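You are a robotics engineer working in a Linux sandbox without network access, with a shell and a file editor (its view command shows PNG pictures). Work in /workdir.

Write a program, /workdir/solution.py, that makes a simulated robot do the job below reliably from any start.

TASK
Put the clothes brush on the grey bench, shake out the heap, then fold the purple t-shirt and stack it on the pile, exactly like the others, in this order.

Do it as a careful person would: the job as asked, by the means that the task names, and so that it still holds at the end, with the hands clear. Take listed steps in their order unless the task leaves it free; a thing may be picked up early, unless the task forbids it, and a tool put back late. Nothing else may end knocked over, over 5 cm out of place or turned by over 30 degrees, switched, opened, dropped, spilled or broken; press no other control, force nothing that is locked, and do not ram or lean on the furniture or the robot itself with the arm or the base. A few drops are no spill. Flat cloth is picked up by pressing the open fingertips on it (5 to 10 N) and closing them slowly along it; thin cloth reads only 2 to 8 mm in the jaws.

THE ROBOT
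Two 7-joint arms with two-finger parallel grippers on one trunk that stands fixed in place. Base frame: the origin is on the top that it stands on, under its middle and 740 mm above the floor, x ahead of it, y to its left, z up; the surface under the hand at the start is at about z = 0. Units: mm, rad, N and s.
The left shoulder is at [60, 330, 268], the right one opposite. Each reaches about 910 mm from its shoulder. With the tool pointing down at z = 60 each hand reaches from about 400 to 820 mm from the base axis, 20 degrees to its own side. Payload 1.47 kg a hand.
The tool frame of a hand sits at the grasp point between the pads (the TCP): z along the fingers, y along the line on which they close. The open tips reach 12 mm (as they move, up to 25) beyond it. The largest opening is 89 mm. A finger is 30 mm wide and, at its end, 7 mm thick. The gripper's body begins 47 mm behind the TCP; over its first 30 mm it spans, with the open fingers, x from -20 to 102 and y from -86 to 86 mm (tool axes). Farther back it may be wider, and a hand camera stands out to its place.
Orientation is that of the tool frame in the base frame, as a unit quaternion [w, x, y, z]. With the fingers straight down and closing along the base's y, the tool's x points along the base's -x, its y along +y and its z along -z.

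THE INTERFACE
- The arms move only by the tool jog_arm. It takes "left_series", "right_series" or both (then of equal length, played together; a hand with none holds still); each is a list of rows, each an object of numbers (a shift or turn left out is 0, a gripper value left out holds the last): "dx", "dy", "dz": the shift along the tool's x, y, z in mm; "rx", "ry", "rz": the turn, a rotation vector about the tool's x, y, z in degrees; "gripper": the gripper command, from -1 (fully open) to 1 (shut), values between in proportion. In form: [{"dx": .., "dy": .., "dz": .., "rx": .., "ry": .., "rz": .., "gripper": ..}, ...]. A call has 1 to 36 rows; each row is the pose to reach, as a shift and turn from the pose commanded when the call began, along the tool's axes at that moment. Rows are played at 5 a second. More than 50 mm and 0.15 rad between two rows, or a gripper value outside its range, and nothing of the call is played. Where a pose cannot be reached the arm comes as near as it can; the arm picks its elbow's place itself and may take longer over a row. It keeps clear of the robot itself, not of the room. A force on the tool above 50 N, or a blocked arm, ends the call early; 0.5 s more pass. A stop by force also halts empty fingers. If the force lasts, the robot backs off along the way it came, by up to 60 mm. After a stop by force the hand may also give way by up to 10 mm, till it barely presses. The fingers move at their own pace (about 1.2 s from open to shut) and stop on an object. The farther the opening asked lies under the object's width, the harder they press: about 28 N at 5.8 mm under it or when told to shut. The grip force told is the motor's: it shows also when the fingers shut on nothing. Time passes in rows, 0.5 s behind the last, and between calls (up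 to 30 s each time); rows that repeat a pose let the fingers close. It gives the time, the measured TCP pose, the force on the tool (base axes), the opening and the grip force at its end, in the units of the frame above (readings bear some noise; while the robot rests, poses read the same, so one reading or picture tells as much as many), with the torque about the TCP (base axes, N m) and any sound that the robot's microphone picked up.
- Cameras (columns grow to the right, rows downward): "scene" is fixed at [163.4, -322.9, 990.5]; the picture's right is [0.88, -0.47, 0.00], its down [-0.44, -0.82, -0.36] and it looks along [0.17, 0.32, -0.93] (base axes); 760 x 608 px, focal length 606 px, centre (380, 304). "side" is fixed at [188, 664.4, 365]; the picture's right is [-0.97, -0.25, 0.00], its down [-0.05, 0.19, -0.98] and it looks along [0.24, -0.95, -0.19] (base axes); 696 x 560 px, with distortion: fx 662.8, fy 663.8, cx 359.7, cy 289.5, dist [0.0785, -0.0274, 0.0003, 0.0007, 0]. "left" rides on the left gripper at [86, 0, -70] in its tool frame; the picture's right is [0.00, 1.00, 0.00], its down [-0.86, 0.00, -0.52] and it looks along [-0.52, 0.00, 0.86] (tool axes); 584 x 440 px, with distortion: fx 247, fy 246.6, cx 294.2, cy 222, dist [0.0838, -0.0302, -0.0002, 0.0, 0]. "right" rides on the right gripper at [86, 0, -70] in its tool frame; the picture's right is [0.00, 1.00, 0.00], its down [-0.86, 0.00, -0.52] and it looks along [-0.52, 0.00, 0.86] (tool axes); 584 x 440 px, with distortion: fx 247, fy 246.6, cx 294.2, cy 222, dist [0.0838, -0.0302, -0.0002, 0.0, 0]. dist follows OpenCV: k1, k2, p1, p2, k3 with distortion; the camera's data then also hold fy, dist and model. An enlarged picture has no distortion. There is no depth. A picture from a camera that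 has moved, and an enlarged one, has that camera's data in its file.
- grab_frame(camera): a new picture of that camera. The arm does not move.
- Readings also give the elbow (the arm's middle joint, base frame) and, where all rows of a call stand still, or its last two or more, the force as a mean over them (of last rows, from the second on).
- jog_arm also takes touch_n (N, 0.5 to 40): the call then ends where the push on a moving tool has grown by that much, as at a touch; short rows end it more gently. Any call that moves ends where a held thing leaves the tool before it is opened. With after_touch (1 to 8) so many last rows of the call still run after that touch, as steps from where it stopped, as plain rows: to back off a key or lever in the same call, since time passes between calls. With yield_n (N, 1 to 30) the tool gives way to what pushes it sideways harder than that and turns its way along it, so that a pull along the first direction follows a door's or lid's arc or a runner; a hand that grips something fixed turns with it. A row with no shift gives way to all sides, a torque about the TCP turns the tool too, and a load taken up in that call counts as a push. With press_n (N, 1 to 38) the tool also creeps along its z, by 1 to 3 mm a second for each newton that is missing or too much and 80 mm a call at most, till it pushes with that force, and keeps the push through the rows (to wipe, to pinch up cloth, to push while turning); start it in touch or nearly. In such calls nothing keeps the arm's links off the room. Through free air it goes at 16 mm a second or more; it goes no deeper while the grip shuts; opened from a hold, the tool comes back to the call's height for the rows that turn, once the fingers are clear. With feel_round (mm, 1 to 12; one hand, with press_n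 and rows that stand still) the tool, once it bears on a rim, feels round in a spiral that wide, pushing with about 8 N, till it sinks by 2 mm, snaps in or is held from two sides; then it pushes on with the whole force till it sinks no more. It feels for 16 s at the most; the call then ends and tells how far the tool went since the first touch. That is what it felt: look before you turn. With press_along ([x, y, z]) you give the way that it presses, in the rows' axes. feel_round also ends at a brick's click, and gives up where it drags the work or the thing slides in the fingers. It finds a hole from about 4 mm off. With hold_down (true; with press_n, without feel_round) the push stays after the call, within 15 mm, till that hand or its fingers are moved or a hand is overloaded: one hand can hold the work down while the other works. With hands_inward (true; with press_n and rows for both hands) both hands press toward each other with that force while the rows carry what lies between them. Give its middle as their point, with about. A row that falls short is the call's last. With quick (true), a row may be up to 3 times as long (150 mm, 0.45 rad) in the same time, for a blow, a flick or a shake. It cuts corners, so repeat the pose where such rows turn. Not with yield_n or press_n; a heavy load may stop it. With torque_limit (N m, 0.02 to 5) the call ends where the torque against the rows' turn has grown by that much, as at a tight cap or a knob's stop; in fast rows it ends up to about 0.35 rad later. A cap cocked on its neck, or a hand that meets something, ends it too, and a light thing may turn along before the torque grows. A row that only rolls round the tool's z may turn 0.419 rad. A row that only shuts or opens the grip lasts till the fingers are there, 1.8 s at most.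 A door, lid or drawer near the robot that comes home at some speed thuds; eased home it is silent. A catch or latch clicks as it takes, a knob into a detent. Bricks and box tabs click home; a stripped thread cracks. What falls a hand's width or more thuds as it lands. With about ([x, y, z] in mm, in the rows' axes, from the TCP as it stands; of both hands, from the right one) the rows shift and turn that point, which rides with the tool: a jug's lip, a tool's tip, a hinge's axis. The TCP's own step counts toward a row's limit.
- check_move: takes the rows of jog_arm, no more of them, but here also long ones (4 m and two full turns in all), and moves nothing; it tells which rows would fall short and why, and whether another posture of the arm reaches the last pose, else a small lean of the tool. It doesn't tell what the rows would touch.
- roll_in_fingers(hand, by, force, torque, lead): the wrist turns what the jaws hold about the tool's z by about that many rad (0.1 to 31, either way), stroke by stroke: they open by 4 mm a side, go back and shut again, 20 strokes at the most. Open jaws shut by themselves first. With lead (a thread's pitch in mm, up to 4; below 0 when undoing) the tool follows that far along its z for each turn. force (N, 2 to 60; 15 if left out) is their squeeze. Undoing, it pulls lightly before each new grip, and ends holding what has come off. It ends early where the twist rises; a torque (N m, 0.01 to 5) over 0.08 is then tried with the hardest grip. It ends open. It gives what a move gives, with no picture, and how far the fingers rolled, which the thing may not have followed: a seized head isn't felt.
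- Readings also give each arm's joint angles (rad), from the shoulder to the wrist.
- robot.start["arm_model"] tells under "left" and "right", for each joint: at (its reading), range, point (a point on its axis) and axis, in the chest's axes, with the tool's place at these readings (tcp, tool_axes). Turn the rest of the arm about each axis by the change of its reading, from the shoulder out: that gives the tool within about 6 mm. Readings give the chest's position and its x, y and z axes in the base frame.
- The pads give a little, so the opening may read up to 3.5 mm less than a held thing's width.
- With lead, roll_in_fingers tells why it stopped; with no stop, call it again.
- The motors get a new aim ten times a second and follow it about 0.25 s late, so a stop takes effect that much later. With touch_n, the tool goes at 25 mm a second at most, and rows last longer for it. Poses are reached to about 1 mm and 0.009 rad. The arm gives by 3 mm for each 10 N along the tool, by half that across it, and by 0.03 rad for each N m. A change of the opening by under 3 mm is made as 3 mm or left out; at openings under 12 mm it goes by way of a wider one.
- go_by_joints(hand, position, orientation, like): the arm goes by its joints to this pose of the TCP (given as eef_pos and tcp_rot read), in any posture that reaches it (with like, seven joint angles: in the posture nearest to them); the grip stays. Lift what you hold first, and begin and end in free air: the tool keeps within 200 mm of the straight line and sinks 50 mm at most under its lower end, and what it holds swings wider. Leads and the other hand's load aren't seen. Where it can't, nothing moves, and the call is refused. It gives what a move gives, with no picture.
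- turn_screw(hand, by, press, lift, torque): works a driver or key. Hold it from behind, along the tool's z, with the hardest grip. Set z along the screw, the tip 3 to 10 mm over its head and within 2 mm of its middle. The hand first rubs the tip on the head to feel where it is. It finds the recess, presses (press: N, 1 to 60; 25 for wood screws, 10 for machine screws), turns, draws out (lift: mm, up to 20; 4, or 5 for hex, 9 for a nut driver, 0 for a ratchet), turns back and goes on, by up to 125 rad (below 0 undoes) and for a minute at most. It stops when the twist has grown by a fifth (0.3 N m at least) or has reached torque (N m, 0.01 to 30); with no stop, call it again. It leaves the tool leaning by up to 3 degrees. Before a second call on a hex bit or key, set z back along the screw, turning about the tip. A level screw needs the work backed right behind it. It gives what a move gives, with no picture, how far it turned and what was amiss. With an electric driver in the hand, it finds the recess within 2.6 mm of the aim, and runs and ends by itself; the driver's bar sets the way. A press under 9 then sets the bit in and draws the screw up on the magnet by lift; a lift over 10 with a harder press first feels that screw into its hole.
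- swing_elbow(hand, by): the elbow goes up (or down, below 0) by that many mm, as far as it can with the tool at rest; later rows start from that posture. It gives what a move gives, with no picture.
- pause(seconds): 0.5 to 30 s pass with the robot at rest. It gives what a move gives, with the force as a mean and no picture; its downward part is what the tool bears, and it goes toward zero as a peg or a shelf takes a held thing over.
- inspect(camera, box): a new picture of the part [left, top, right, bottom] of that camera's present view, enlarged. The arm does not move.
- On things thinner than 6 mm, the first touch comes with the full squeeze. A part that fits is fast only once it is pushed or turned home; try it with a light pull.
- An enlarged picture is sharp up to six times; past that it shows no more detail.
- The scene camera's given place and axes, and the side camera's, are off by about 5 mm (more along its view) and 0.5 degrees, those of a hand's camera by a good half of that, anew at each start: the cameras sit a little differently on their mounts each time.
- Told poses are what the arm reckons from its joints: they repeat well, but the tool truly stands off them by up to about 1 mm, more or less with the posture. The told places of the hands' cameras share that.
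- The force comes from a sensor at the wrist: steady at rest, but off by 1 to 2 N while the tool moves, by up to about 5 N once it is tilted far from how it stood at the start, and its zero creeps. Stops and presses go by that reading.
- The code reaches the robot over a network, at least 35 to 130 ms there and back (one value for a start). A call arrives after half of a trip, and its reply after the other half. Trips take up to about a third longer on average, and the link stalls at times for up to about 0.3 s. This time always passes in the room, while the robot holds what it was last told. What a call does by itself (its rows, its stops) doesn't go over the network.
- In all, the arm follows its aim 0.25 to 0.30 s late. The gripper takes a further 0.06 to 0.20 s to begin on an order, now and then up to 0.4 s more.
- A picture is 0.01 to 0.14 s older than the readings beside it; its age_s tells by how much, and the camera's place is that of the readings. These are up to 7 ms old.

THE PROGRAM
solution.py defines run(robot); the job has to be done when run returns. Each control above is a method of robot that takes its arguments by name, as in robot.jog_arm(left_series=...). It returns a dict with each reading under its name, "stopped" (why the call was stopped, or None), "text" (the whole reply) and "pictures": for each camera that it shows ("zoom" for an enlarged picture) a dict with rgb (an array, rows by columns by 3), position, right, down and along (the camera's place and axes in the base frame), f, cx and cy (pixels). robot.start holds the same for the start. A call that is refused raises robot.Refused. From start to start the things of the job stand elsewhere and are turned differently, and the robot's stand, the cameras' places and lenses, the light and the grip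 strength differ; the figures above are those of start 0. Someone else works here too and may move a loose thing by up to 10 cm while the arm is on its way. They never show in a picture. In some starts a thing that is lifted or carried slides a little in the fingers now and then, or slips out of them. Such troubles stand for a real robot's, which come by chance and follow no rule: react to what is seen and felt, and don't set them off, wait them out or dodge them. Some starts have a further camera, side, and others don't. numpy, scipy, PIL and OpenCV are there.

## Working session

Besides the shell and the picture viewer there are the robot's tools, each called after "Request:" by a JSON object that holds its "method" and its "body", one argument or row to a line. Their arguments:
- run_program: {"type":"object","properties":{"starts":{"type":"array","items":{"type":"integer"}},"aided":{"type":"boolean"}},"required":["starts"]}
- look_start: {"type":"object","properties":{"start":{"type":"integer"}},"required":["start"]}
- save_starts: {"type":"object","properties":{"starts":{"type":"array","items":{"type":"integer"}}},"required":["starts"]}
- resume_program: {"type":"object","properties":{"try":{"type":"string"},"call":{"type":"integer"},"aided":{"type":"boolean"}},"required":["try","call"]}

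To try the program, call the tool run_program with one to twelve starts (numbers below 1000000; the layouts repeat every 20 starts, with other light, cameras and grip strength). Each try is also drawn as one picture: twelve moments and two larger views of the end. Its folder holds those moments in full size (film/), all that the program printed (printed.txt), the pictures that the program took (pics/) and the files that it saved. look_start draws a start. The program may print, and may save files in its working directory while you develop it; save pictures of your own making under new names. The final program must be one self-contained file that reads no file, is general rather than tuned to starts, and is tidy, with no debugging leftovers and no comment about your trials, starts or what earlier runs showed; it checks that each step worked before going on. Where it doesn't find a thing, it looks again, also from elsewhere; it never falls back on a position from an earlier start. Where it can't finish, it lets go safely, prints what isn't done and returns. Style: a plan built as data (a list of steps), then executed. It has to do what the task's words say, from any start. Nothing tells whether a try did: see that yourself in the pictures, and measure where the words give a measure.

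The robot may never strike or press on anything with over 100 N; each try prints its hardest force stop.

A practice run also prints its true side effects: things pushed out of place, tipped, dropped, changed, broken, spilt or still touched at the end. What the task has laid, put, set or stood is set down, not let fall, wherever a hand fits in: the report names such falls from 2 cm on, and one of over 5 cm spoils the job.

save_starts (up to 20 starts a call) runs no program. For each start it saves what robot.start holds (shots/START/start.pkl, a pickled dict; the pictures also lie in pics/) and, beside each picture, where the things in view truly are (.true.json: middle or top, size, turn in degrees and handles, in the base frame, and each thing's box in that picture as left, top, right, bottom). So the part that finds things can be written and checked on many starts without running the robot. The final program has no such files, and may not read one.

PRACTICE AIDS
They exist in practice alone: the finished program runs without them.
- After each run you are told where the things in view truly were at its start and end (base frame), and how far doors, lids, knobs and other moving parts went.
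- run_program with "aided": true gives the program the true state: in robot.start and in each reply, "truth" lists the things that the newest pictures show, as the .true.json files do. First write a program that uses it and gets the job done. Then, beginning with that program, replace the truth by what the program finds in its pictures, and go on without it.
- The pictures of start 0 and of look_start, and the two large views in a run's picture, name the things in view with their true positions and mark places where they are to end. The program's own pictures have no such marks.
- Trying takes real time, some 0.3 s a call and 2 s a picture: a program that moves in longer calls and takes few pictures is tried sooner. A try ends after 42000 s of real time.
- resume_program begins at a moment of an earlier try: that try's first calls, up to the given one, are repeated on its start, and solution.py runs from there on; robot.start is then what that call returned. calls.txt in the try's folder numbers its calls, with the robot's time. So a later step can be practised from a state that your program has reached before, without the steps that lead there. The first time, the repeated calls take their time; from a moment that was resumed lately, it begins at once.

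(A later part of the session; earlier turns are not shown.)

```bash
cd /workdir && wc -l dev/*.py sim/*.py
```

```text
   109 dev/dbg.py
    18 dev/e1.py
    55 dev/e2.py
    51 dev/e3.py
   131 dev/e4.py
    47 dev/e5.py
    26 dev/e6.py
     9 dev/ed.py
    25 dev/geo.py
    23 dev/kin.py
    66 dev/lib0.py
    12 dev/load.py
    13 dev/mont.py
   309 dev/p1.py
   182 dev/p2.py
   239 dev/p3.py
   616 dev/p4.py
   184 sim/cloth.py
     3 sim/film.py
     3 sim/film3.py
   135 sim/jit.py
    47 sim/lab.py
   230 sim/mock.py
     9 sim/x1.py
    14 sim/x2.py
    25 sim/x3.py
    12 sim/x4.py
    20 sim/x5.py
    27 sim/x6.py
     8 sim/x7.py
     9 sim/x8.py
  2657 total
```

```bash
cd /workdir && cat dev/p1.py
```

```text
"""Put the clothes brush on the bench, shake out the purple t-shirt, fold it and stack it on the pile.

All lengths are mm and all angles degrees, in the robot's base frame.
"""
import contextlib
import itertools
import math
from dataclasses import dataclass

import cv2
import numpy as np
from scipy.spatial import cKDTree
from scipy.spatial.transform import Rotation, Slerp


class Trouble(Exception):
    """A step did not work."""


# ---------------------------------------------------------------- plane geometry

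def direction(angle):
    return np.array([math.cos(math.radians(angle)), math.sin(math.radians(angle))])


def bearing(vector):
    vector = np.asarray(vector)
    return np.degrees(np.arctan2(vector[..., 1], vector[..., 0]))


def length(vector):
    return np.linalg.norm(vector, axis=-1)


def wrap(angle, about=0.0, period=360.0):
    return about + (angle - about + period / 2) % period - period / 2


def turned(points, angle):
    c, s = direction(angle)
    return np.asarray(points) @ np.array([[c, s], [-s, c]])


@dataclass
class Box:
    """A rectangle seen from above; size[0] is measured along its angle."""
    middle: np.ndarray
    size: tuple
    angle: float

    def at(self, along, across=0.0):
        return self.middle + turned([along, across], self.angle)

    def local(self, points):
        return turned(np.asarray(points) - self.middle, -self.angle)

    def corners(self):
        return np.array([self.at(a * self.size[0] / 2, b * self.size[1] / 2)
                         for a, b in ((1, 1), (1, -1), (-1, -1), (-1, 1))])

    def distance(self, points):
        """How far points lie outside the rectangle; below zero inside it."""
        beyond = np.abs(self.local(points)) - np.array(self.size) / 2
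        return length(np.maximum(beyond, 0)) + np.minimum(beyond.max(axis=-1), 0)


# ---------------------------------------------------------------- the arms and the room
# A pose is [x, y, z, heading, lean, tilt, slant, opening] of the point between the fingertips. The
# heading is the side on which the hand camera stands, so the jaws close across it. The lean tips the
# fingers away from the shoulder, which lengthens the reach and draws the camera back from the wall.
# The tilt tips them toward the heading. The slant tips them to its left, and so lowers the right one.

HANDS = ("left", "right")
SIDE = {"left": 1, "right": -1}
SHOULDER = {hand: np.array([60.0, 330.0 * SIDE[hand], 268.0]) for hand in HANDS}
TIP = 22.0                      # fingertips beyond the TCP
FINGER = 7.0                    # thick, at its end
FINGER_REACH = ([15, 30, 45, 60, 75, 89], [24.7, 24.6, 23.1, 20.6, 16.9, 12.0])     # opening, tips beyond the TCP
WIDE_OPEN = 89.0
UPRIGHT = {"tilt": 0, "slant": 0}
WRIST_BACK, WRIST_IN, WRIST_REACH = 269.0, 76.0, 632.0
ROLL_RANGE = 150.0              # heading to either side of the arm's own direction
HULL = np.array([               # balls around the hand: tool x, y, z from the fingertips, and radius
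    [0, 0, -20, 18], [0, 58, -85, 30], [0, -58, -85, 30], [86, 0, -92, 27], [0, 0, -160, 52], [0, 0, -285, 62]])
FINGERS_DOWN = Rotation.from_euler("x", 180, degrees=True)
BENCH_SIZE = (780.0, 1380.0)
SHELF_DEPTH, SHELF_HEIGHT = 315.0, 690.0
FAST, STEADY, SLOW = 110.0, 48.0, 25.0      # mm a row
JAW_STEP = 11.0                             # mm of opening a row


def outward(hand, position):
    return bearing(np.asarray(position)[..., :2] - SHOULDER[hand][:2])


def orientation(hand, poses):
    out = outward(hand, poses)
    angles = np.stack([out, -poses[..., 4], poses[..., 3] - out], axis=-1)
    return Rotation.from_euler("ZYZ", angles, degrees=True) * FINGERS_DOWN * tipped(poses[..., 5:7])


def tipped(tilt_and_slant):
    return Rotation.from_euler("XY", np.asarray(tilt_and_slant)[..., ::-1], degrees=True)


def heading_along(hand, position, axis):
    """Of the two headings along an axis, the one that rolls the wrist less."""
    return float(wrap(axis, outward(hand, position) + 10, 180))


@dataclass
class Room:
    """The edges of the bench. Walls stand behind it and to its right, and a shelf hangs over it."""
    near: float
    back: float
    right: float
    left: float

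    def margin(self, hand, poses):
        """The least of what is left of the arm's reach and of the hand's distance from the room."""
        turns = orientation(hand, poses)
        arm = turns.inv().apply(poses[:, :3] - SHOULDER[hand])
        stretch = np.hypot(length(arm[:, :2]) - WRIST_IN, arm[:, 2] - WRIST_BACK)
        x, y, z = (poses[:, :3, None] + turns.as_matrix() @ HULL[:, :3].T).transpose(1, 0, 2)
        shelf = np.maximum(self.back - SHELF_DEPTH - x, SHELF_HEIGHT - z)
        clear = np.minimum.reduce([self.back - 8 - x, y - self.right - 8, shelf]) - HULL[:, 3]
        return np.minimum(WRIST_REACH - stretch, clear.min(axis=1))

    def lean(self, hand, poses):
        """For each pose the least lean that fits, its own at least, and the margin there."""
        poses = np.atleast_2d(np.asarray(poses, float))
        leans = np.arange(0.0, 91.0, 2.0)
        trial = np.repeat(poses, len(leans), axis=0)
        trial[:, 4] = np.maximum(trial[:, 4], np.tile(leans, len(poses)))
        margin = self.margin(hand, trial).reshape(len(poses), -1)
        best = np.argmax(np.minimum(margin, 0), axis=1)
        return np.maximum(poses[:, 4], leans[best]), margin[np.arange(len(poses)), best]

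    def strain(self, hand, place, heading, z=5.0):
        """How awkward it is to set both fingertips down at a place; infinite where they can't be."""
        lean, margin = (value[0] for value in self.lean(hand, [*place, z, heading, 0, 0, 0]))
        roll = wrap(heading - outward(hand, place))
        slant = abs(lean * math.sin(math.radians(roll)))
        crowded = (length(place - SHOULDER[hand][:2]) < 192 or length(place) < 130
                   or min(length(place - SHOULDER[other][:2]) for other in HANDS) < 160)
        if margin < 0 or crowded or lean > 44 or slant > 9 or abs(roll) > ROLL_RANGE:
            return math.inf
        return lean + 2 * slant


def changed(values, names, change):
    """A copy of a vector with the named entries of a waypoint put in."""
    values = values.copy()
    for name, index in names.items():
        if name in change:
            values[index] = change[name]
    return values


class Arms:
    """Moves the hands through waypoints. A waypoint is a dict of the values that change."""
    POSE = {"place": slice(0, 2), "z": 2, "heading": 3, "lean": 4, "tilt": 5, "slant": 6, "opening": 7}
    BAR = {"place": slice(0, 2), "z": slice(2, 4), "angle": 4, "width": 5, "slant": 6, "opening": 7}

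    def __init__(self, robot):
        self.robot = robot
        self.now = robot.start
        self.room = None
        self.opening = dict.fromkeys(HANDS, WIDE_OPEN)
        self.tilt_and_slant = dict.fromkeys(HANDS, (0.0, 0.0))
        self.holding = set()

    def tcp(self, hand):
        w, x, y, z = self.now[hand + "_tcp_rot"]
        return np.array(self.now[hand + "_eef_pos"], float), Rotation.from_quat([x, y, z, w])

    def gap(self, hand):
        return self.now[hand + "_finger_gap"]

    def pose(self, hand):
        position, turn = self.tcp(hand)
        tip = position + turn.apply([0, 0, TIP])
        turn = turn * tipped(self.tilt_and_slant[hand]).inv()
        fingers, out = turn.apply([0, 0, 1]), outward(hand, tip)
        lean = math.degrees(math.atan2(fingers[:2] @ direction(out), -fingers[2]))
        upright = Rotation.from_euler("YZ", [lean, -out], degrees=True) * turn
        heading = out + bearing(upright.apply([1, 0, 0]))
        return np.array([*tip, heading, lean, *self.tilt_and_slant[hand], self.opening[hand]])

    def bar(self):
        """Both hands as the ends of a bar: middle, both heights, angle from right to left, width, slant, opening."""
        left, right = self.pose("left"), self.pose("right")
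        span = left[:3] - right[:3]
        return np.array([*(left[:2] + right[:2]) / 2, left[2], right[2], wrap(bearing(span), 90), length(span), *left[6:]])

    def unwind(self, hand, pose):
        """Go to a pose with the elbow up and the wrist in the middle of its range."""
        pose = np.array(pose, float)
        turn = orientation(hand, pose)
        self.now = self.robot.go_by_joints(
            hand=hand, position=(pose[:3] - turn.apply([0, 0, TIP])).tolist(),
            orientation=np.roll(turn.as_quat(), 1).tolist(),
            like=[math.radians(outward(hand, pose)), -0.2, 0, 1.9, 0, 1.4, 0])

    def keep_elbow_up(self, hand):
        """The elbow creeps sideways from move to move, and would meet the wall in the end."""
        if abs(self.now[hand + "_joint angles"][2]) > 0.7:
            self.unwind(hand, self.pose(hand))

    def move(self, paths, speed=FAST, **options):
        """Play a list of waypoints for each hand named in paths."""
        here = {hand: self.pose(hand) for hand in paths}
        legs = []
        for step in itertools.zip_longest(*paths.values(), fillvalue={}):
            goal = {hand: changed(here[hand], self.POSE, {"lean": 0, **change}) for hand, change in zip(paths, step)}
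            for hand, pose in goal.items():
                pose[3] = wrap(pose[3], outward(hand, pose))
            legs.append(({hand: np.linspace(here[hand], goal[hand], 24) for hand in paths},
                         min(change.get("speed", speed) for change in step)))
            here = goal
        return self.play(legs, **options)

    def carry(self, path, speed=STEADY, **options):
        """Play waypoints of the bar between the hands; the hands turn with it."""
        first = here = self.bar()
        start = {hand: self.pose(hand) for hand in HANDS}
        legs = []
        for change in path:
            goal = changed(here, self.BAR, change)
            bars = np.linspace(here, goal, 24)
            level = np.sqrt(np.maximum(bars[:, 5] ** 2 - (bars[:, 2] - bars[:, 3]) ** 2, 1))
            half = np.array([direction(angle) for angle in bars[:, 4]]) * level[:, None] / 2
            leg = {}
            for index, hand in enumerate(HANDS):
                place = bars[:, :2] + SIDE[hand] * half
                out = outward(hand, place)
                heading = np.clip(start[hand][3] + bars[:, 4] - first[4], out - ROLL_RANGE, out + ROLL_RANGE)
                lean = np.linspace(0 if legs else start[hand][4], 0, len(bars))
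                leg[hand] = np.column_stack([place, bars[:, 2 + index], heading, lean, np.full(len(bars), start[hand][5]), bars[:, 6:]])
            legs.append((leg, change.get("speed", speed)))
            here = goal
        return self.play(legs, **options)

    def rows(self, legs):
        """Cut legs, each a dense run of poses with a speed, into rows of TCP position, turn and opening."""
        last = {hand: (*self.tcp(hand), self.opening[hand]) for hand in legs[0][0]}
        rows = []
        for leg, speed in legs:
            tracks, cost = {}, 1e-4
            for hand, poses in leg.items():
                poses = poses.copy()
                poses[:, 4] = self.room.lean(hand, poses)[0]
                turns = Rotation.concatenate([last[hand][1], orientation(hand, poses[1:])])
                positions = np.vstack([last[hand][0], poses[1:, :3] - turns[1:].apply([0, 0, TIP])])
                swing = (turns[:-1].inv() * turns[1:]).magnitude() / (0.3 if speed > STEADY else 0.135)
                cost = np.maximum(cost, np.maximum(length(np.diff(positions, axis=0)) / speed, swing))
                tracks[hand] = positions, turns, last[hand][2], poses[-1, 7]
            spent = np.concatenate([[0], np.cumsum(cost)])
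            count = math.ceil(max(spent[-1], *(abs(goal - start) / JAW_STEP - 0.5 for *_, start, goal in tracks.values())))
            for number, mark in enumerate(np.linspace(0, spent[-1], count + 1)[1:], 1):
                for hand, (positions, turns, start, goal) in tracks.items():
                    done = JAW_STEP * (number + 0.5) >= abs(goal - start)
                    last[hand] = (np.array([np.interp(mark, spent, axis) for axis in positions.T]), Slerp(spent, turns)(mark),
                                  goal if done else start + math.copysign(JAW_STEP * (number + 0.2), goal - start))
                rows.append(dict(last))
        return rows

    def send(self, rows, options):
        series = {}
        for hand in rows[0]:
            origin, turn = self.tcp(hand)
            series[hand + "_series"] = [
                dict(zip(("dx", "dy", "dz", "rx", "ry", "rz", "gripper"),
                         map(float, [*turn.inv().apply(position - origin), *(turn.inv() * goal).as_rotvec(degrees=True),
                                     1 - 2 * opening / WIDE_OPEN])))
                for position, goal, opening in (row[hand] for row in rows)]
        self.now = self.robot.jog_arm(**series, **options)

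    def play(self, legs, **options):
        """Run the legs and check the outcome. Returns whether a wanted touch ended them early."""
        rows = self.rows(legs)
        if max(speed for _, speed in legs) > STEADY:
            options["quick"] = True
        goal = rows[-1]
        for hand, (_, _, opening) in goal.items():
            self.opening[hand], self.tilt_and_slant[hand] = opening, legs[-1][0][hand][-1, 5:7]
            if opening > 0:
                self.holding.discard(hand)
        restarts = 3
        while rows:
            batch, rows = rows[:36], rows[36:]
            self.send(batch, options)
            if any(self.gap(hand) < 0.8 for hand in self.holding):
                raise Trouble("what was held slipped out of the fingers")
            why = self.now["stopped"]
            if why and "left the tool" in why and restarts:
                restarts -= 1
                if "press_n" not in options:
                    away = [sum(length(row[hand][0] - self.tcp(hand)[0]) for hand in row) for row in batch]
                    rows = batch[int(np.argmin(away)):] + rows
            elif why and "touch_n" in options:
                return True
            elif why:
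                raise Trouble(f"the arm was stopped: {why}")
            elif rows:
                rows.insert(0, batch[-1])
            if not why and "press_n" not in options and any(length(batch[-1][hand][0] - self.tcp(hand)[0]) > 30 for hand in goal):
                raise Trouble("a hand did not get to its place")
        return False
```

```bash
cd /workdir && sed -n 1,330p dev/p4.py
```

```text
# ---------------------------------------------------------------- the job

BRUSH_SIZE, BRUSH_HEIGHT = (122.0, 42.0), 30.0
TRAY_SIZE, TRAY_HEIGHT = (310.0, 230.0), 50.0
PILE_SEEN, PILE_HEIGHT = (340.0, 276.0), 44.0       # the pile's top, short of the collar's points
PACKET = (362.0, 280.0)                             # the folded shirt
PINCH_OPENING = 60.0
PLEAT = 20.0                    # a fold comes to lie so far beyond the fingertips that laid it
HANG_X = 235.0                  # the shirt hangs clear of the arms' feet here
HEM_SHORT = 34.0                # the folded hem ends so far short of the collar's points
SCOOP = dict(hem_bite=38.0, hem_thick=7.0, bite=42.0, thick=13.0, slant=28.0, force=9.0, inset=27.0)


class Job:
    def __init__(self, robot):
        self.robot = robot
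        self.arms = Arms(robot)
        self.room = self.pile = self.lane = self.hem_y = None
        self.tray_place = self.tray_home = None
        self.hold = self.fit = self.corner = self.seen = self.strip = self.packet = None
        self.face_up = False        # known from an earlier sight of the print, which a flap may hide

    # ------------------------------------------------------------ looking

    def picture(self, hand):
        """A picture by a hand's camera, with points along the links that may stand in its way."""
        reply = self.robot.grab_frame(camera=hand)
        links = []
        for arm in HANDS:
            position, turn = self.arms.tcp(arm)
            joints = [SHOULDER[arm] * [1, 1, 0], SHOULDER[arm], self.arms.now[arm + "_elbow"], position - turn.apply([0, 0, 247])]
            for start, end in itertools.pairwise(joints + [position] * (arm != hand)):
                links += list(np.linspace(start, end, 8))
        return {**reply["pictures"][hand], "links": links}

    def look(self, places, z=340.0, heading=None):
        """Pictures from above a place for each hand named."""
        paths = {}
        for hand, place in places.items():
            facing = outward(hand, place) if heading is None else heading
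            offset = place - 84 * direction(facing) - SHOULDER[hand][:2]
            place = SHOULDER[hand][:2] + np.clip(length(offset) + 34, 200, 700) * direction(bearing(offset))
            paths[hand] = [{"z": max(self.arms.pose(hand)[2], min(z, 200))},
                           {"place": place, "z": z, "heading": facing, "lean": 22, **UPRIGHT, "opening": WIDE_OPEN}]
        self.arms.move(paths)
        for hand in places:
            self.arms.keep_elbow_up(hand)
        return [self.picture(hand) for hand in places]

    def rest(self, *hands):
        """Move hands up and aside, out of the other one's way."""
        places = {"left": np.array([270.0, 590.0]), "right": np.array([300.0, max(-560.0, self.room.right + 160)])}
        self.arms.move({hand: [{"z": max(self.arms.pose(hand)[2], 250)},
                               {"place": places[hand], "z": 310, "heading": outward(hand, places[hand]), **UPRIGHT, "opening": WIDE_OPEN}]
                        for hand in hands})

    def work_with(self, hand):
        self.rest(*(other for other in HANDS if other != hand))
        return hand

    def find(self, what, hand, near, size, heights, tolerance=28):
        """Find a thing by its colour and size, from above a place and else from around it."""
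        for shift in ((0, 0), (20, 20), (-70, 70), (70, -70), (0, 150)):
            pictures = self.look({hand: near + shift})
            for top, lies_there in heights:
                view = View(pictures, top - 2)
                box = find_box(view, self.room, what, size, tolerance)
                if box and lies_there(box.middle):
                    return box, top
            near = patch_middle(view, self.room, what, near) if size[1] > 100 else near
        raise Trouble(f"the {what} is not in sight")

    def on_pile(self, place):
        return self.pile.distance(place) < 0

    def floor(self, place):
        return PILE_HEIGHT * self.on_pile(place)

    def see_shirt(self, z=5.0, heaped=False):
        """Look over the whole lane with both hands; again from elsewhere if a part was hidden."""
        middle, pictures = np.array([self.room.back - 220, self.hem_y + 335]), []
        for shift, apart in (([0, 0], 190), ([-130, 0], 260), ([-60, -260], 190)):
            pictures += self.look({hand: middle + shift + [0, SIDE[hand] * apart] for hand in HANDS}, heading=0)
            view = View(pictures, z, carve=heaped)
            if area(opened(view.mask("shirt", self.room), 20)) > 15000 and Shirt(view, self.room).hidden < 60:
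                break
        return Shirt(view, self.room)

    def find_pile(self, near):
        top, _ = self.find("pile", self.work_with("right"), near, PILE_SEEN, [(PILE_HEIGHT, lambda _: True)])
        self.pile = Box(top.at(8), PACKET, top.angle)

    def survey(self):
        for hand in sorted(HANDS, key=lambda hand: -SIDE[hand] * self.arms.pose(hand)[1]):
            self.arms.unwind(hand, [425, 20 + 350 * SIDE[hand], 360, 0, 24, 0, 0])
        view = View([self.picture(hand) for hand in HANDS], 0.0)
        self.room = self.arms.room = find_room(view)
        ends = {"pile": self.room.right + 350, "tray": self.room.left - 200}
        rough = {what: patch_middle(view, self.room, what, np.array([self.room.back - 350, y])) for what, y in ends.items()}
        self.find_pile(rough["pile"])
        self.tray_place = rough["tray"]
        self.lane = (self.pile.corners()[:, 1].max() + 10, self.room.left - 5)
        self.hem_y = max(self.lane[0] + 22, min(-130, self.room.left - 650))

    # ------------------------------------------------------------ the brush and the tray

    def grasp(self, hand, place, heading, z, opening, width):
        """Take a rigid thing from above."""
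        self.arms.move({hand: [{"place": place, "z": max(z + 130, 220), "heading": heading, **UPRIGHT, "opening": opening},
                               {"z": z + 45, "speed": STEADY}]}, speed=STEADY)
        if not self.arms.move({hand: [{"z": z}]}, speed=5, touch_n=6):
            self.arms.move({hand: [{"opening": 0}, {}, {}]}, speed=SLOW)
            if width[0] < self.arms.gap(hand) < width[1]:
                self.arms.holding.add(hand)
                return
        self.arms.move({hand: [{"opening": opening}, {}, {"z": z + 120}]}, speed=STEADY)
        raise Trouble("the fingers did not close on the thing")

    def set_down(self, hand, z, opening):
        """Lower what the hand holds till it stands, at about z, and let go."""
        self.arms.move({hand: [{"z": min(z + 18, self.arms.pose(hand)[2])}]}, speed=SLOW)
        self.arms.move({hand: [{"z": max(z - 20, 3)}]}, speed=3, touch_n=2)
        self.arms.move({hand: [{"opening": opening}, {}, {}, {"z": z + 110}]}, speed=SLOW)

    def find_brush(self, near):
        return self.find("brush", "right", near, BRUSH_SIZE,
                         [(PILE_HEIGHT + BRUSH_HEIGHT, self.on_pile), (BRUSH_HEIGHT, lambda _: True)], tolerance=22)

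    def free_place(self):
        """A clear place for the brush, right of the pile, and its heading there."""
        view = View(self.look({"right": np.array([self.room.back - 230, max(self.pile.middle[1] - 230, self.room.right + 140)])}), 0.0)
        bare = opened(view.mask("bench", self.room), 6)
        clearance = depth_map(closed(bare, 10) & (MAP[..., 0] < self.room.back) & (self.pile.distance(MAP) > 20))
        options = []
        for x, y, axis in itertools.product(np.arange(250, self.room.back - 90, 15),
                                            np.arange(self.room.right + 60, self.pile.middle[1] - 120, 15), (0, 45, 90, 135)):
            place = np.array([x, y])
            room = value_at(clearance, place + np.outer([-45, 0, 45], direction(axis))).min()
            options.append((min(room, 75) - self.pile.distance(place) / 10, room, place, heading_along("right", place, axis)))
        for _, room, place, heading in sorted(options, key=lambda option: -option[0]):
            if room > 40 and self.room.strain("right", place, heading) == 0:
                return place, heading
        raise Trouble("the bench has no free place for the brush")

    def put_brush_on_bench(self):
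        place, heading = self.free_place()
        brush, top = self.find_brush(self.pile.at(0, 70))
        z = top - BRUSH_HEIGHT + 6
        self.grasp("right", brush.middle, heading_along("right", brush.middle, brush.angle), z, 80, (26, 50))
        self.arms.move({"right": [{"z": PILE_HEIGHT + 24}, {"place": place, "heading": heading}]}, speed=SLOW)
        self.set_down("right", 6, 66)
        brush, top = self.find_brush(place)
        if top > BRUSH_HEIGHT or brush.middle[1] > self.pile.middle[1] or self.pile.distance(brush.corners()).min() < 5:
            raise Trouble("the brush does not lie clear of the pile")

    def parking_side(self):
        return 1 if self.room.left > 660 else -1

    def find_tray(self):
        hand = self.work_with("left" if self.tray_place[1] > -100 else "right")
        tray, _ = self.find("tray", hand, self.tray_place, TRAY_SIZE,
                            [(PILE_HEIGHT + TRAY_HEIGHT, self.on_pile), (TRAY_HEIGHT, lambda _: True)])
        return Box(tray.middle, TRAY_SIZE, wrap(tray.angle, 45 * self.parking_side(), 180))

    def tray_grip(self, tray, goal):
        """The strain, the hand, the wall and the turn for carrying the tray by the middle of a long wall."""
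        options = []
        for hand, side, half_turn in itertools.product(HANDS, (1, -1), (0, 180)):
            wall = side * (TRAY_SIZE[1] / 2 - 4)
            strain = sum(self.room.strain(hand, box.at(0, wall), box.angle + half_turn, z=60) for box in (tray, goal))
            options.append((strain - SIDE[hand] * side + half_turn / 90, hand, wall, half_turn))
        return min(options)

    def carry_tray(self, tray, goal):
        """The way leads round the foot of the arm that carries, and high over the shirt."""
        _, hand, wall, half_turn = self.tray_grip(tray, goal)
        foot, path = SHOULDER[self.work_with(hand)][:2], []
        ends = [(outward(hand, box.middle), length(box.middle - foot), box.angle, 230 if box.middle[0] > 280 else 120) for box in (tray, goal)]
        for around, radius, angle, z in np.linspace(*ends, 7):
            middle = np.clip(foot + radius * direction(around), [-200, self.room.right + 210], [self.room.back - 210, 1000])
            path.append({"place": Box(middle, TRAY_SIZE, angle).at(0, wall), "z": z, "heading": angle + half_turn})
        path[0]["place"], path[-1]["place"] = tray.at(0, wall), goal.at(0, wall)
        self.grasp(hand, path[0]["place"], path[0]["heading"], self.floor(tray.middle) + 16, 45, (0.8, 8))
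        self.arms.move({hand: [{"z": self.floor(tray.middle) + 50, "speed": SLOW}, *path]}, speed=40)
        self.set_down(hand, self.floor(goal.middle) + 16, 45)
        self.tray_place = goal.middle

    def bring_tray(self, tray, goal, relay):
        """Move the tray till it stands at the goal; by way of a relay place if no hand reaches both."""
        for _ in range(4):
            if length(tray.middle - goal.middle) < 20 and abs(tray.angle - goal.angle) < 10:
                return
            stops = [stop for stop in (goal, relay) if self.tray_grip(tray, stop)[0] < math.inf]
            if not stops:
                break
            self.carry_tray(tray, stops[0])
            tray = self.find_tray()
        raise Trouble("the tray does not get to its place")

    def park_tray(self):
        """The shirt needs the tray's place too, so the tray waits beside the foot of an arm."""
        tray, side = self.find_tray(), self.parking_side()
        self.tray_home = self.tray_home or tray
        wall = np.array([[TRAY_SIZE[1] / 2, 590 * side + along] for along in np.linspace(-155, 155, 12)])
        x = next((x for x in np.arange(30.0, -10.0, -5.0) if self.pile.distance(wall + [x, 0]).min() > 45), -10.0)
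        self.bring_tray(tray, Box(np.array([x, 590.0 * side]), TRAY_SIZE, 90.0 * side), Box(self.pile.at(0, 10), TRAY_SIZE, self.pile.angle))

    def return_tray(self):
        relay = Box(np.array([self.room.back - 330, max(self.lane[0] + 170, 0)]), TRAY_SIZE, 0.0)
        self.bring_tray(self.find_tray(), self.tray_home, relay)

    # ------------------------------------------------------------ handling cloth

    def easiest(self, hand, place, axis, freedom=90):
        """The strain and heading of the best pinch at a place, with the jaws closing about across an axis."""
        options = []
        for off in sorted(range(-freedom, freedom + 1, 15), key=abs):
            heading = heading_along(hand, place, axis + off)
            options.append((self.room.strain(hand, place, heading) + abs(off) / 3, heading))
        return min(options)

    def pinch(self, spots, top=5.0):
        """Press the open fingertips on the cloth and close them along it. spots: hand -> (place, heading)."""
        if any(self.room.strain(hand, *spot) == math.inf for hand, spot in spots.items()):
            raise Trouble("the place to pinch is out of reach")
        approach = {hand: [{"place": place, "z": top + 90, "heading": heading, **UPRIGHT, "opening": PINCH_OPENING},
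                           {"z": top + 4, "speed": 35}] for hand, (place, heading) in spots.items()}
        for force in (6, 9):
            self.arms.move(approach)
            self.arms.move({hand: [{}, {"opening": 0}, {}] for hand in approach}, speed=STEADY, press_n=force)
            self.arms.holding |= {hand for hand in approach if self.arms.gap(hand) > 1.2}
            approach = {hand: [{"z": top + 20}, {"opening": PINCH_OPENING}, {"z": top, "speed": SLOW}]
                        for hand in approach if hand not in self.arms.holding}
            if not approach:
                return
        raise Trouble("the fingers caught no cloth")

    def scoop_poses(self, hand, place, inward, thickness):
        """The inner finger rests on the cloth at a place, while the outer one slides up to it along the bench."""
        gaps = np.arange(62.0, 15.0, -6.0)
        slant = np.minimum(np.arcsin(thickness / (gaps + FINGER)), math.radians(SCOOP["slant"]))
        beyond = np.interp(gaps, *FINGER_REACH) - TIP
        back = gaps / 2 * np.cos(slant) + beyond * np.sin(slant)
        z = (gaps / 2 + FINGER) * np.sin(slant) + beyond * np.cos(slant)
        ways = sorted(itertools.product(range(-30, 31, 10), range(0, 25, 6)), key=lambda way: abs(way[0]) + 1.5 * way[1])
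        for off, tilt in ways:
            heading = wrap(inward + off - 90, 0, 180)
            side = np.sign(wrap(inward + off - heading))
            poses = np.column_stack([place - np.outer(back, direction(inward + off)), z + tilt / 4,
                                     np.tile([heading, 0, tilt], (len(gaps), 1)), side * np.degrees(slant), gaps])
            if self.room.margin(hand, poses).min() >= 0:
                return poses
        raise Trouble("the place to scoop is out of reach")

    def scoop(self, spots, inward, thickness):
        """Take all the layers at an edge of the folded shirt; a pinch from above would get only the top ones."""
        poses = {hand: self.scoop_poses(hand, place, inward, thickness) for hand, place in spots.items()}
        paths = {hand: [{name: pose[index] for name, index in Arms.POSE.items()} for pose in poses[hand]] for hand in poses}
        self.arms.move({hand: [{**path[0], "z": 130}, {"z": path[0]["z"] + 3, "speed": 35}] for hand, path in paths.items()})
        self.arms.move({hand: [{}, {}] for hand in paths}, speed=STEADY, press_n=SCOOP["force"])
        for hand, path in paths.items():
            offset = self.arms.pose(hand)[2] - path[0]["z"]
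            for waypoint in path:
                waypoint["z"] += min(offset, 1.5)
        self.arms.move({hand: [*path[1:], {"opening": 0, "z": path[-1]["z"] + 2}, {}, {}] for hand, path in paths.items()}, speed=STEADY)
        self.arms.holding |= set(spots)
        if min(map(self.arms.gap, spots)) < 1.2:
            raise Trouble("the fingers caught no cloth")

    def lay(self, start, end, slope_from, low, width=None):
        """Let what hangs from the bar come down at 45 degrees between two places, and let go of it."""
        run = length(end - start)
        slope = min(run, slope_from - low)
        width = width or self.arms.bar()[5]
        self.arms.carry([{"place": start, "z": slope_from},
                         {"place": start + (end - start) * slope / run, "z": slope_from - slope},
                         {"place": end, "z": low, "width": width, "speed": SLOW}, {},
                         {"opening": 36}, {}, {"z": low + 90}])

    @staticmethod
    def smoothing_release(place, z, toward):
        """Waypoints that open the hands and stroke the end of the cloth over as they leave."""
        return [{"place": place, "z": z, "speed": SLOW}, {}, {"opening": 30}, {},
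                {"place": place + 25 * direction(toward), "z": z + 22, "speed": SLOW}, {"z": z + 100, "slant": 0}]

    def note_hold(self, middle, width, trail, slack=0.0):
        trail = np.array([trail, 0.0])
        self.face_up = False
        self.hold = Hold(middle - slack * trail + np.outer([1, -1], [0, width / 2]), trail, slack)

    def nearest_x(self, ys):
        """The least x at which both hands work at ease, at the given y of each."""
        for x in np.arange(205.0, 300.0, 5.0):
            if all(self.room.strain(hand, np.array([x, y]), 90) < math.inf for hand, y in zip(HANDS, ys)):
                return x
        return HANG_X

    # ------------------------------------------------------------ shaking out

    def pinch_edge(self, angles):
        """Take the shirt by the most pointed bit of its edge, in one of some directions. Returns whether it is a corner."""
        shirt = self.see_shirt(z=10, heaped=True)
        options = []
        for angle in angles:
            tip, inward, bulk = shirt.tip(direction(angle))
            strain, heading = self.easiest("left", tip + 28 * direction(inward), inward)
            options.append((bulk / 100 + strain / 2 + 40 * (abs(self.pile.distance(tip)) < 70), angle, tip, inward, heading, bulk))
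        _, _, tip, inward, heading, bulk = min(options)
        self.rest("right")
        try:
            self.pinch({"left": (tip + 28 * direction(inward), heading)}, top=self.floor(tip) + 10)
        except Trouble:
            self.arms.move({"left": [{"z": 150, "opening": PINCH_OPENING}]})
            self.pinch({"left": (tip + 70 * direction(inward), heading)}, top=self.floor(tip) + 15)
            return False
        return bulk < 3600 and area(shirt.mask) > 110000

    def shake_and_trail(self, high, low):
        """Shake the shirt in the left hand, and lower it along the bench, so that its lowest end lies apart."""
        start = np.array([min(270.0, self.room.back - 410), max(self.lane[0] + 110, -150.0)])
        end = np.array([370.0, min(start[1] + high - low, self.room.left - 150)])
        half_way = np.array([start[0], (start[1] + end[1]) / 2])
        up, down = {"z": high}, {"z": high - 110}
        self.arms.move({"left": [{"place": start + [20, 60], "z": 500, "heading": outward("left", start)}, {"place": start, **up},
                                 down, down, up, up, down, down, up, up, up, {"z": high - 40, "speed": 55},
                                 {"place": half_way, "z": (high + low) / 2 - 30, "speed": 55},
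                                 {"place": end, "z": low, "heading": outward("left", end), "speed": 55}]})
        return start, end
```

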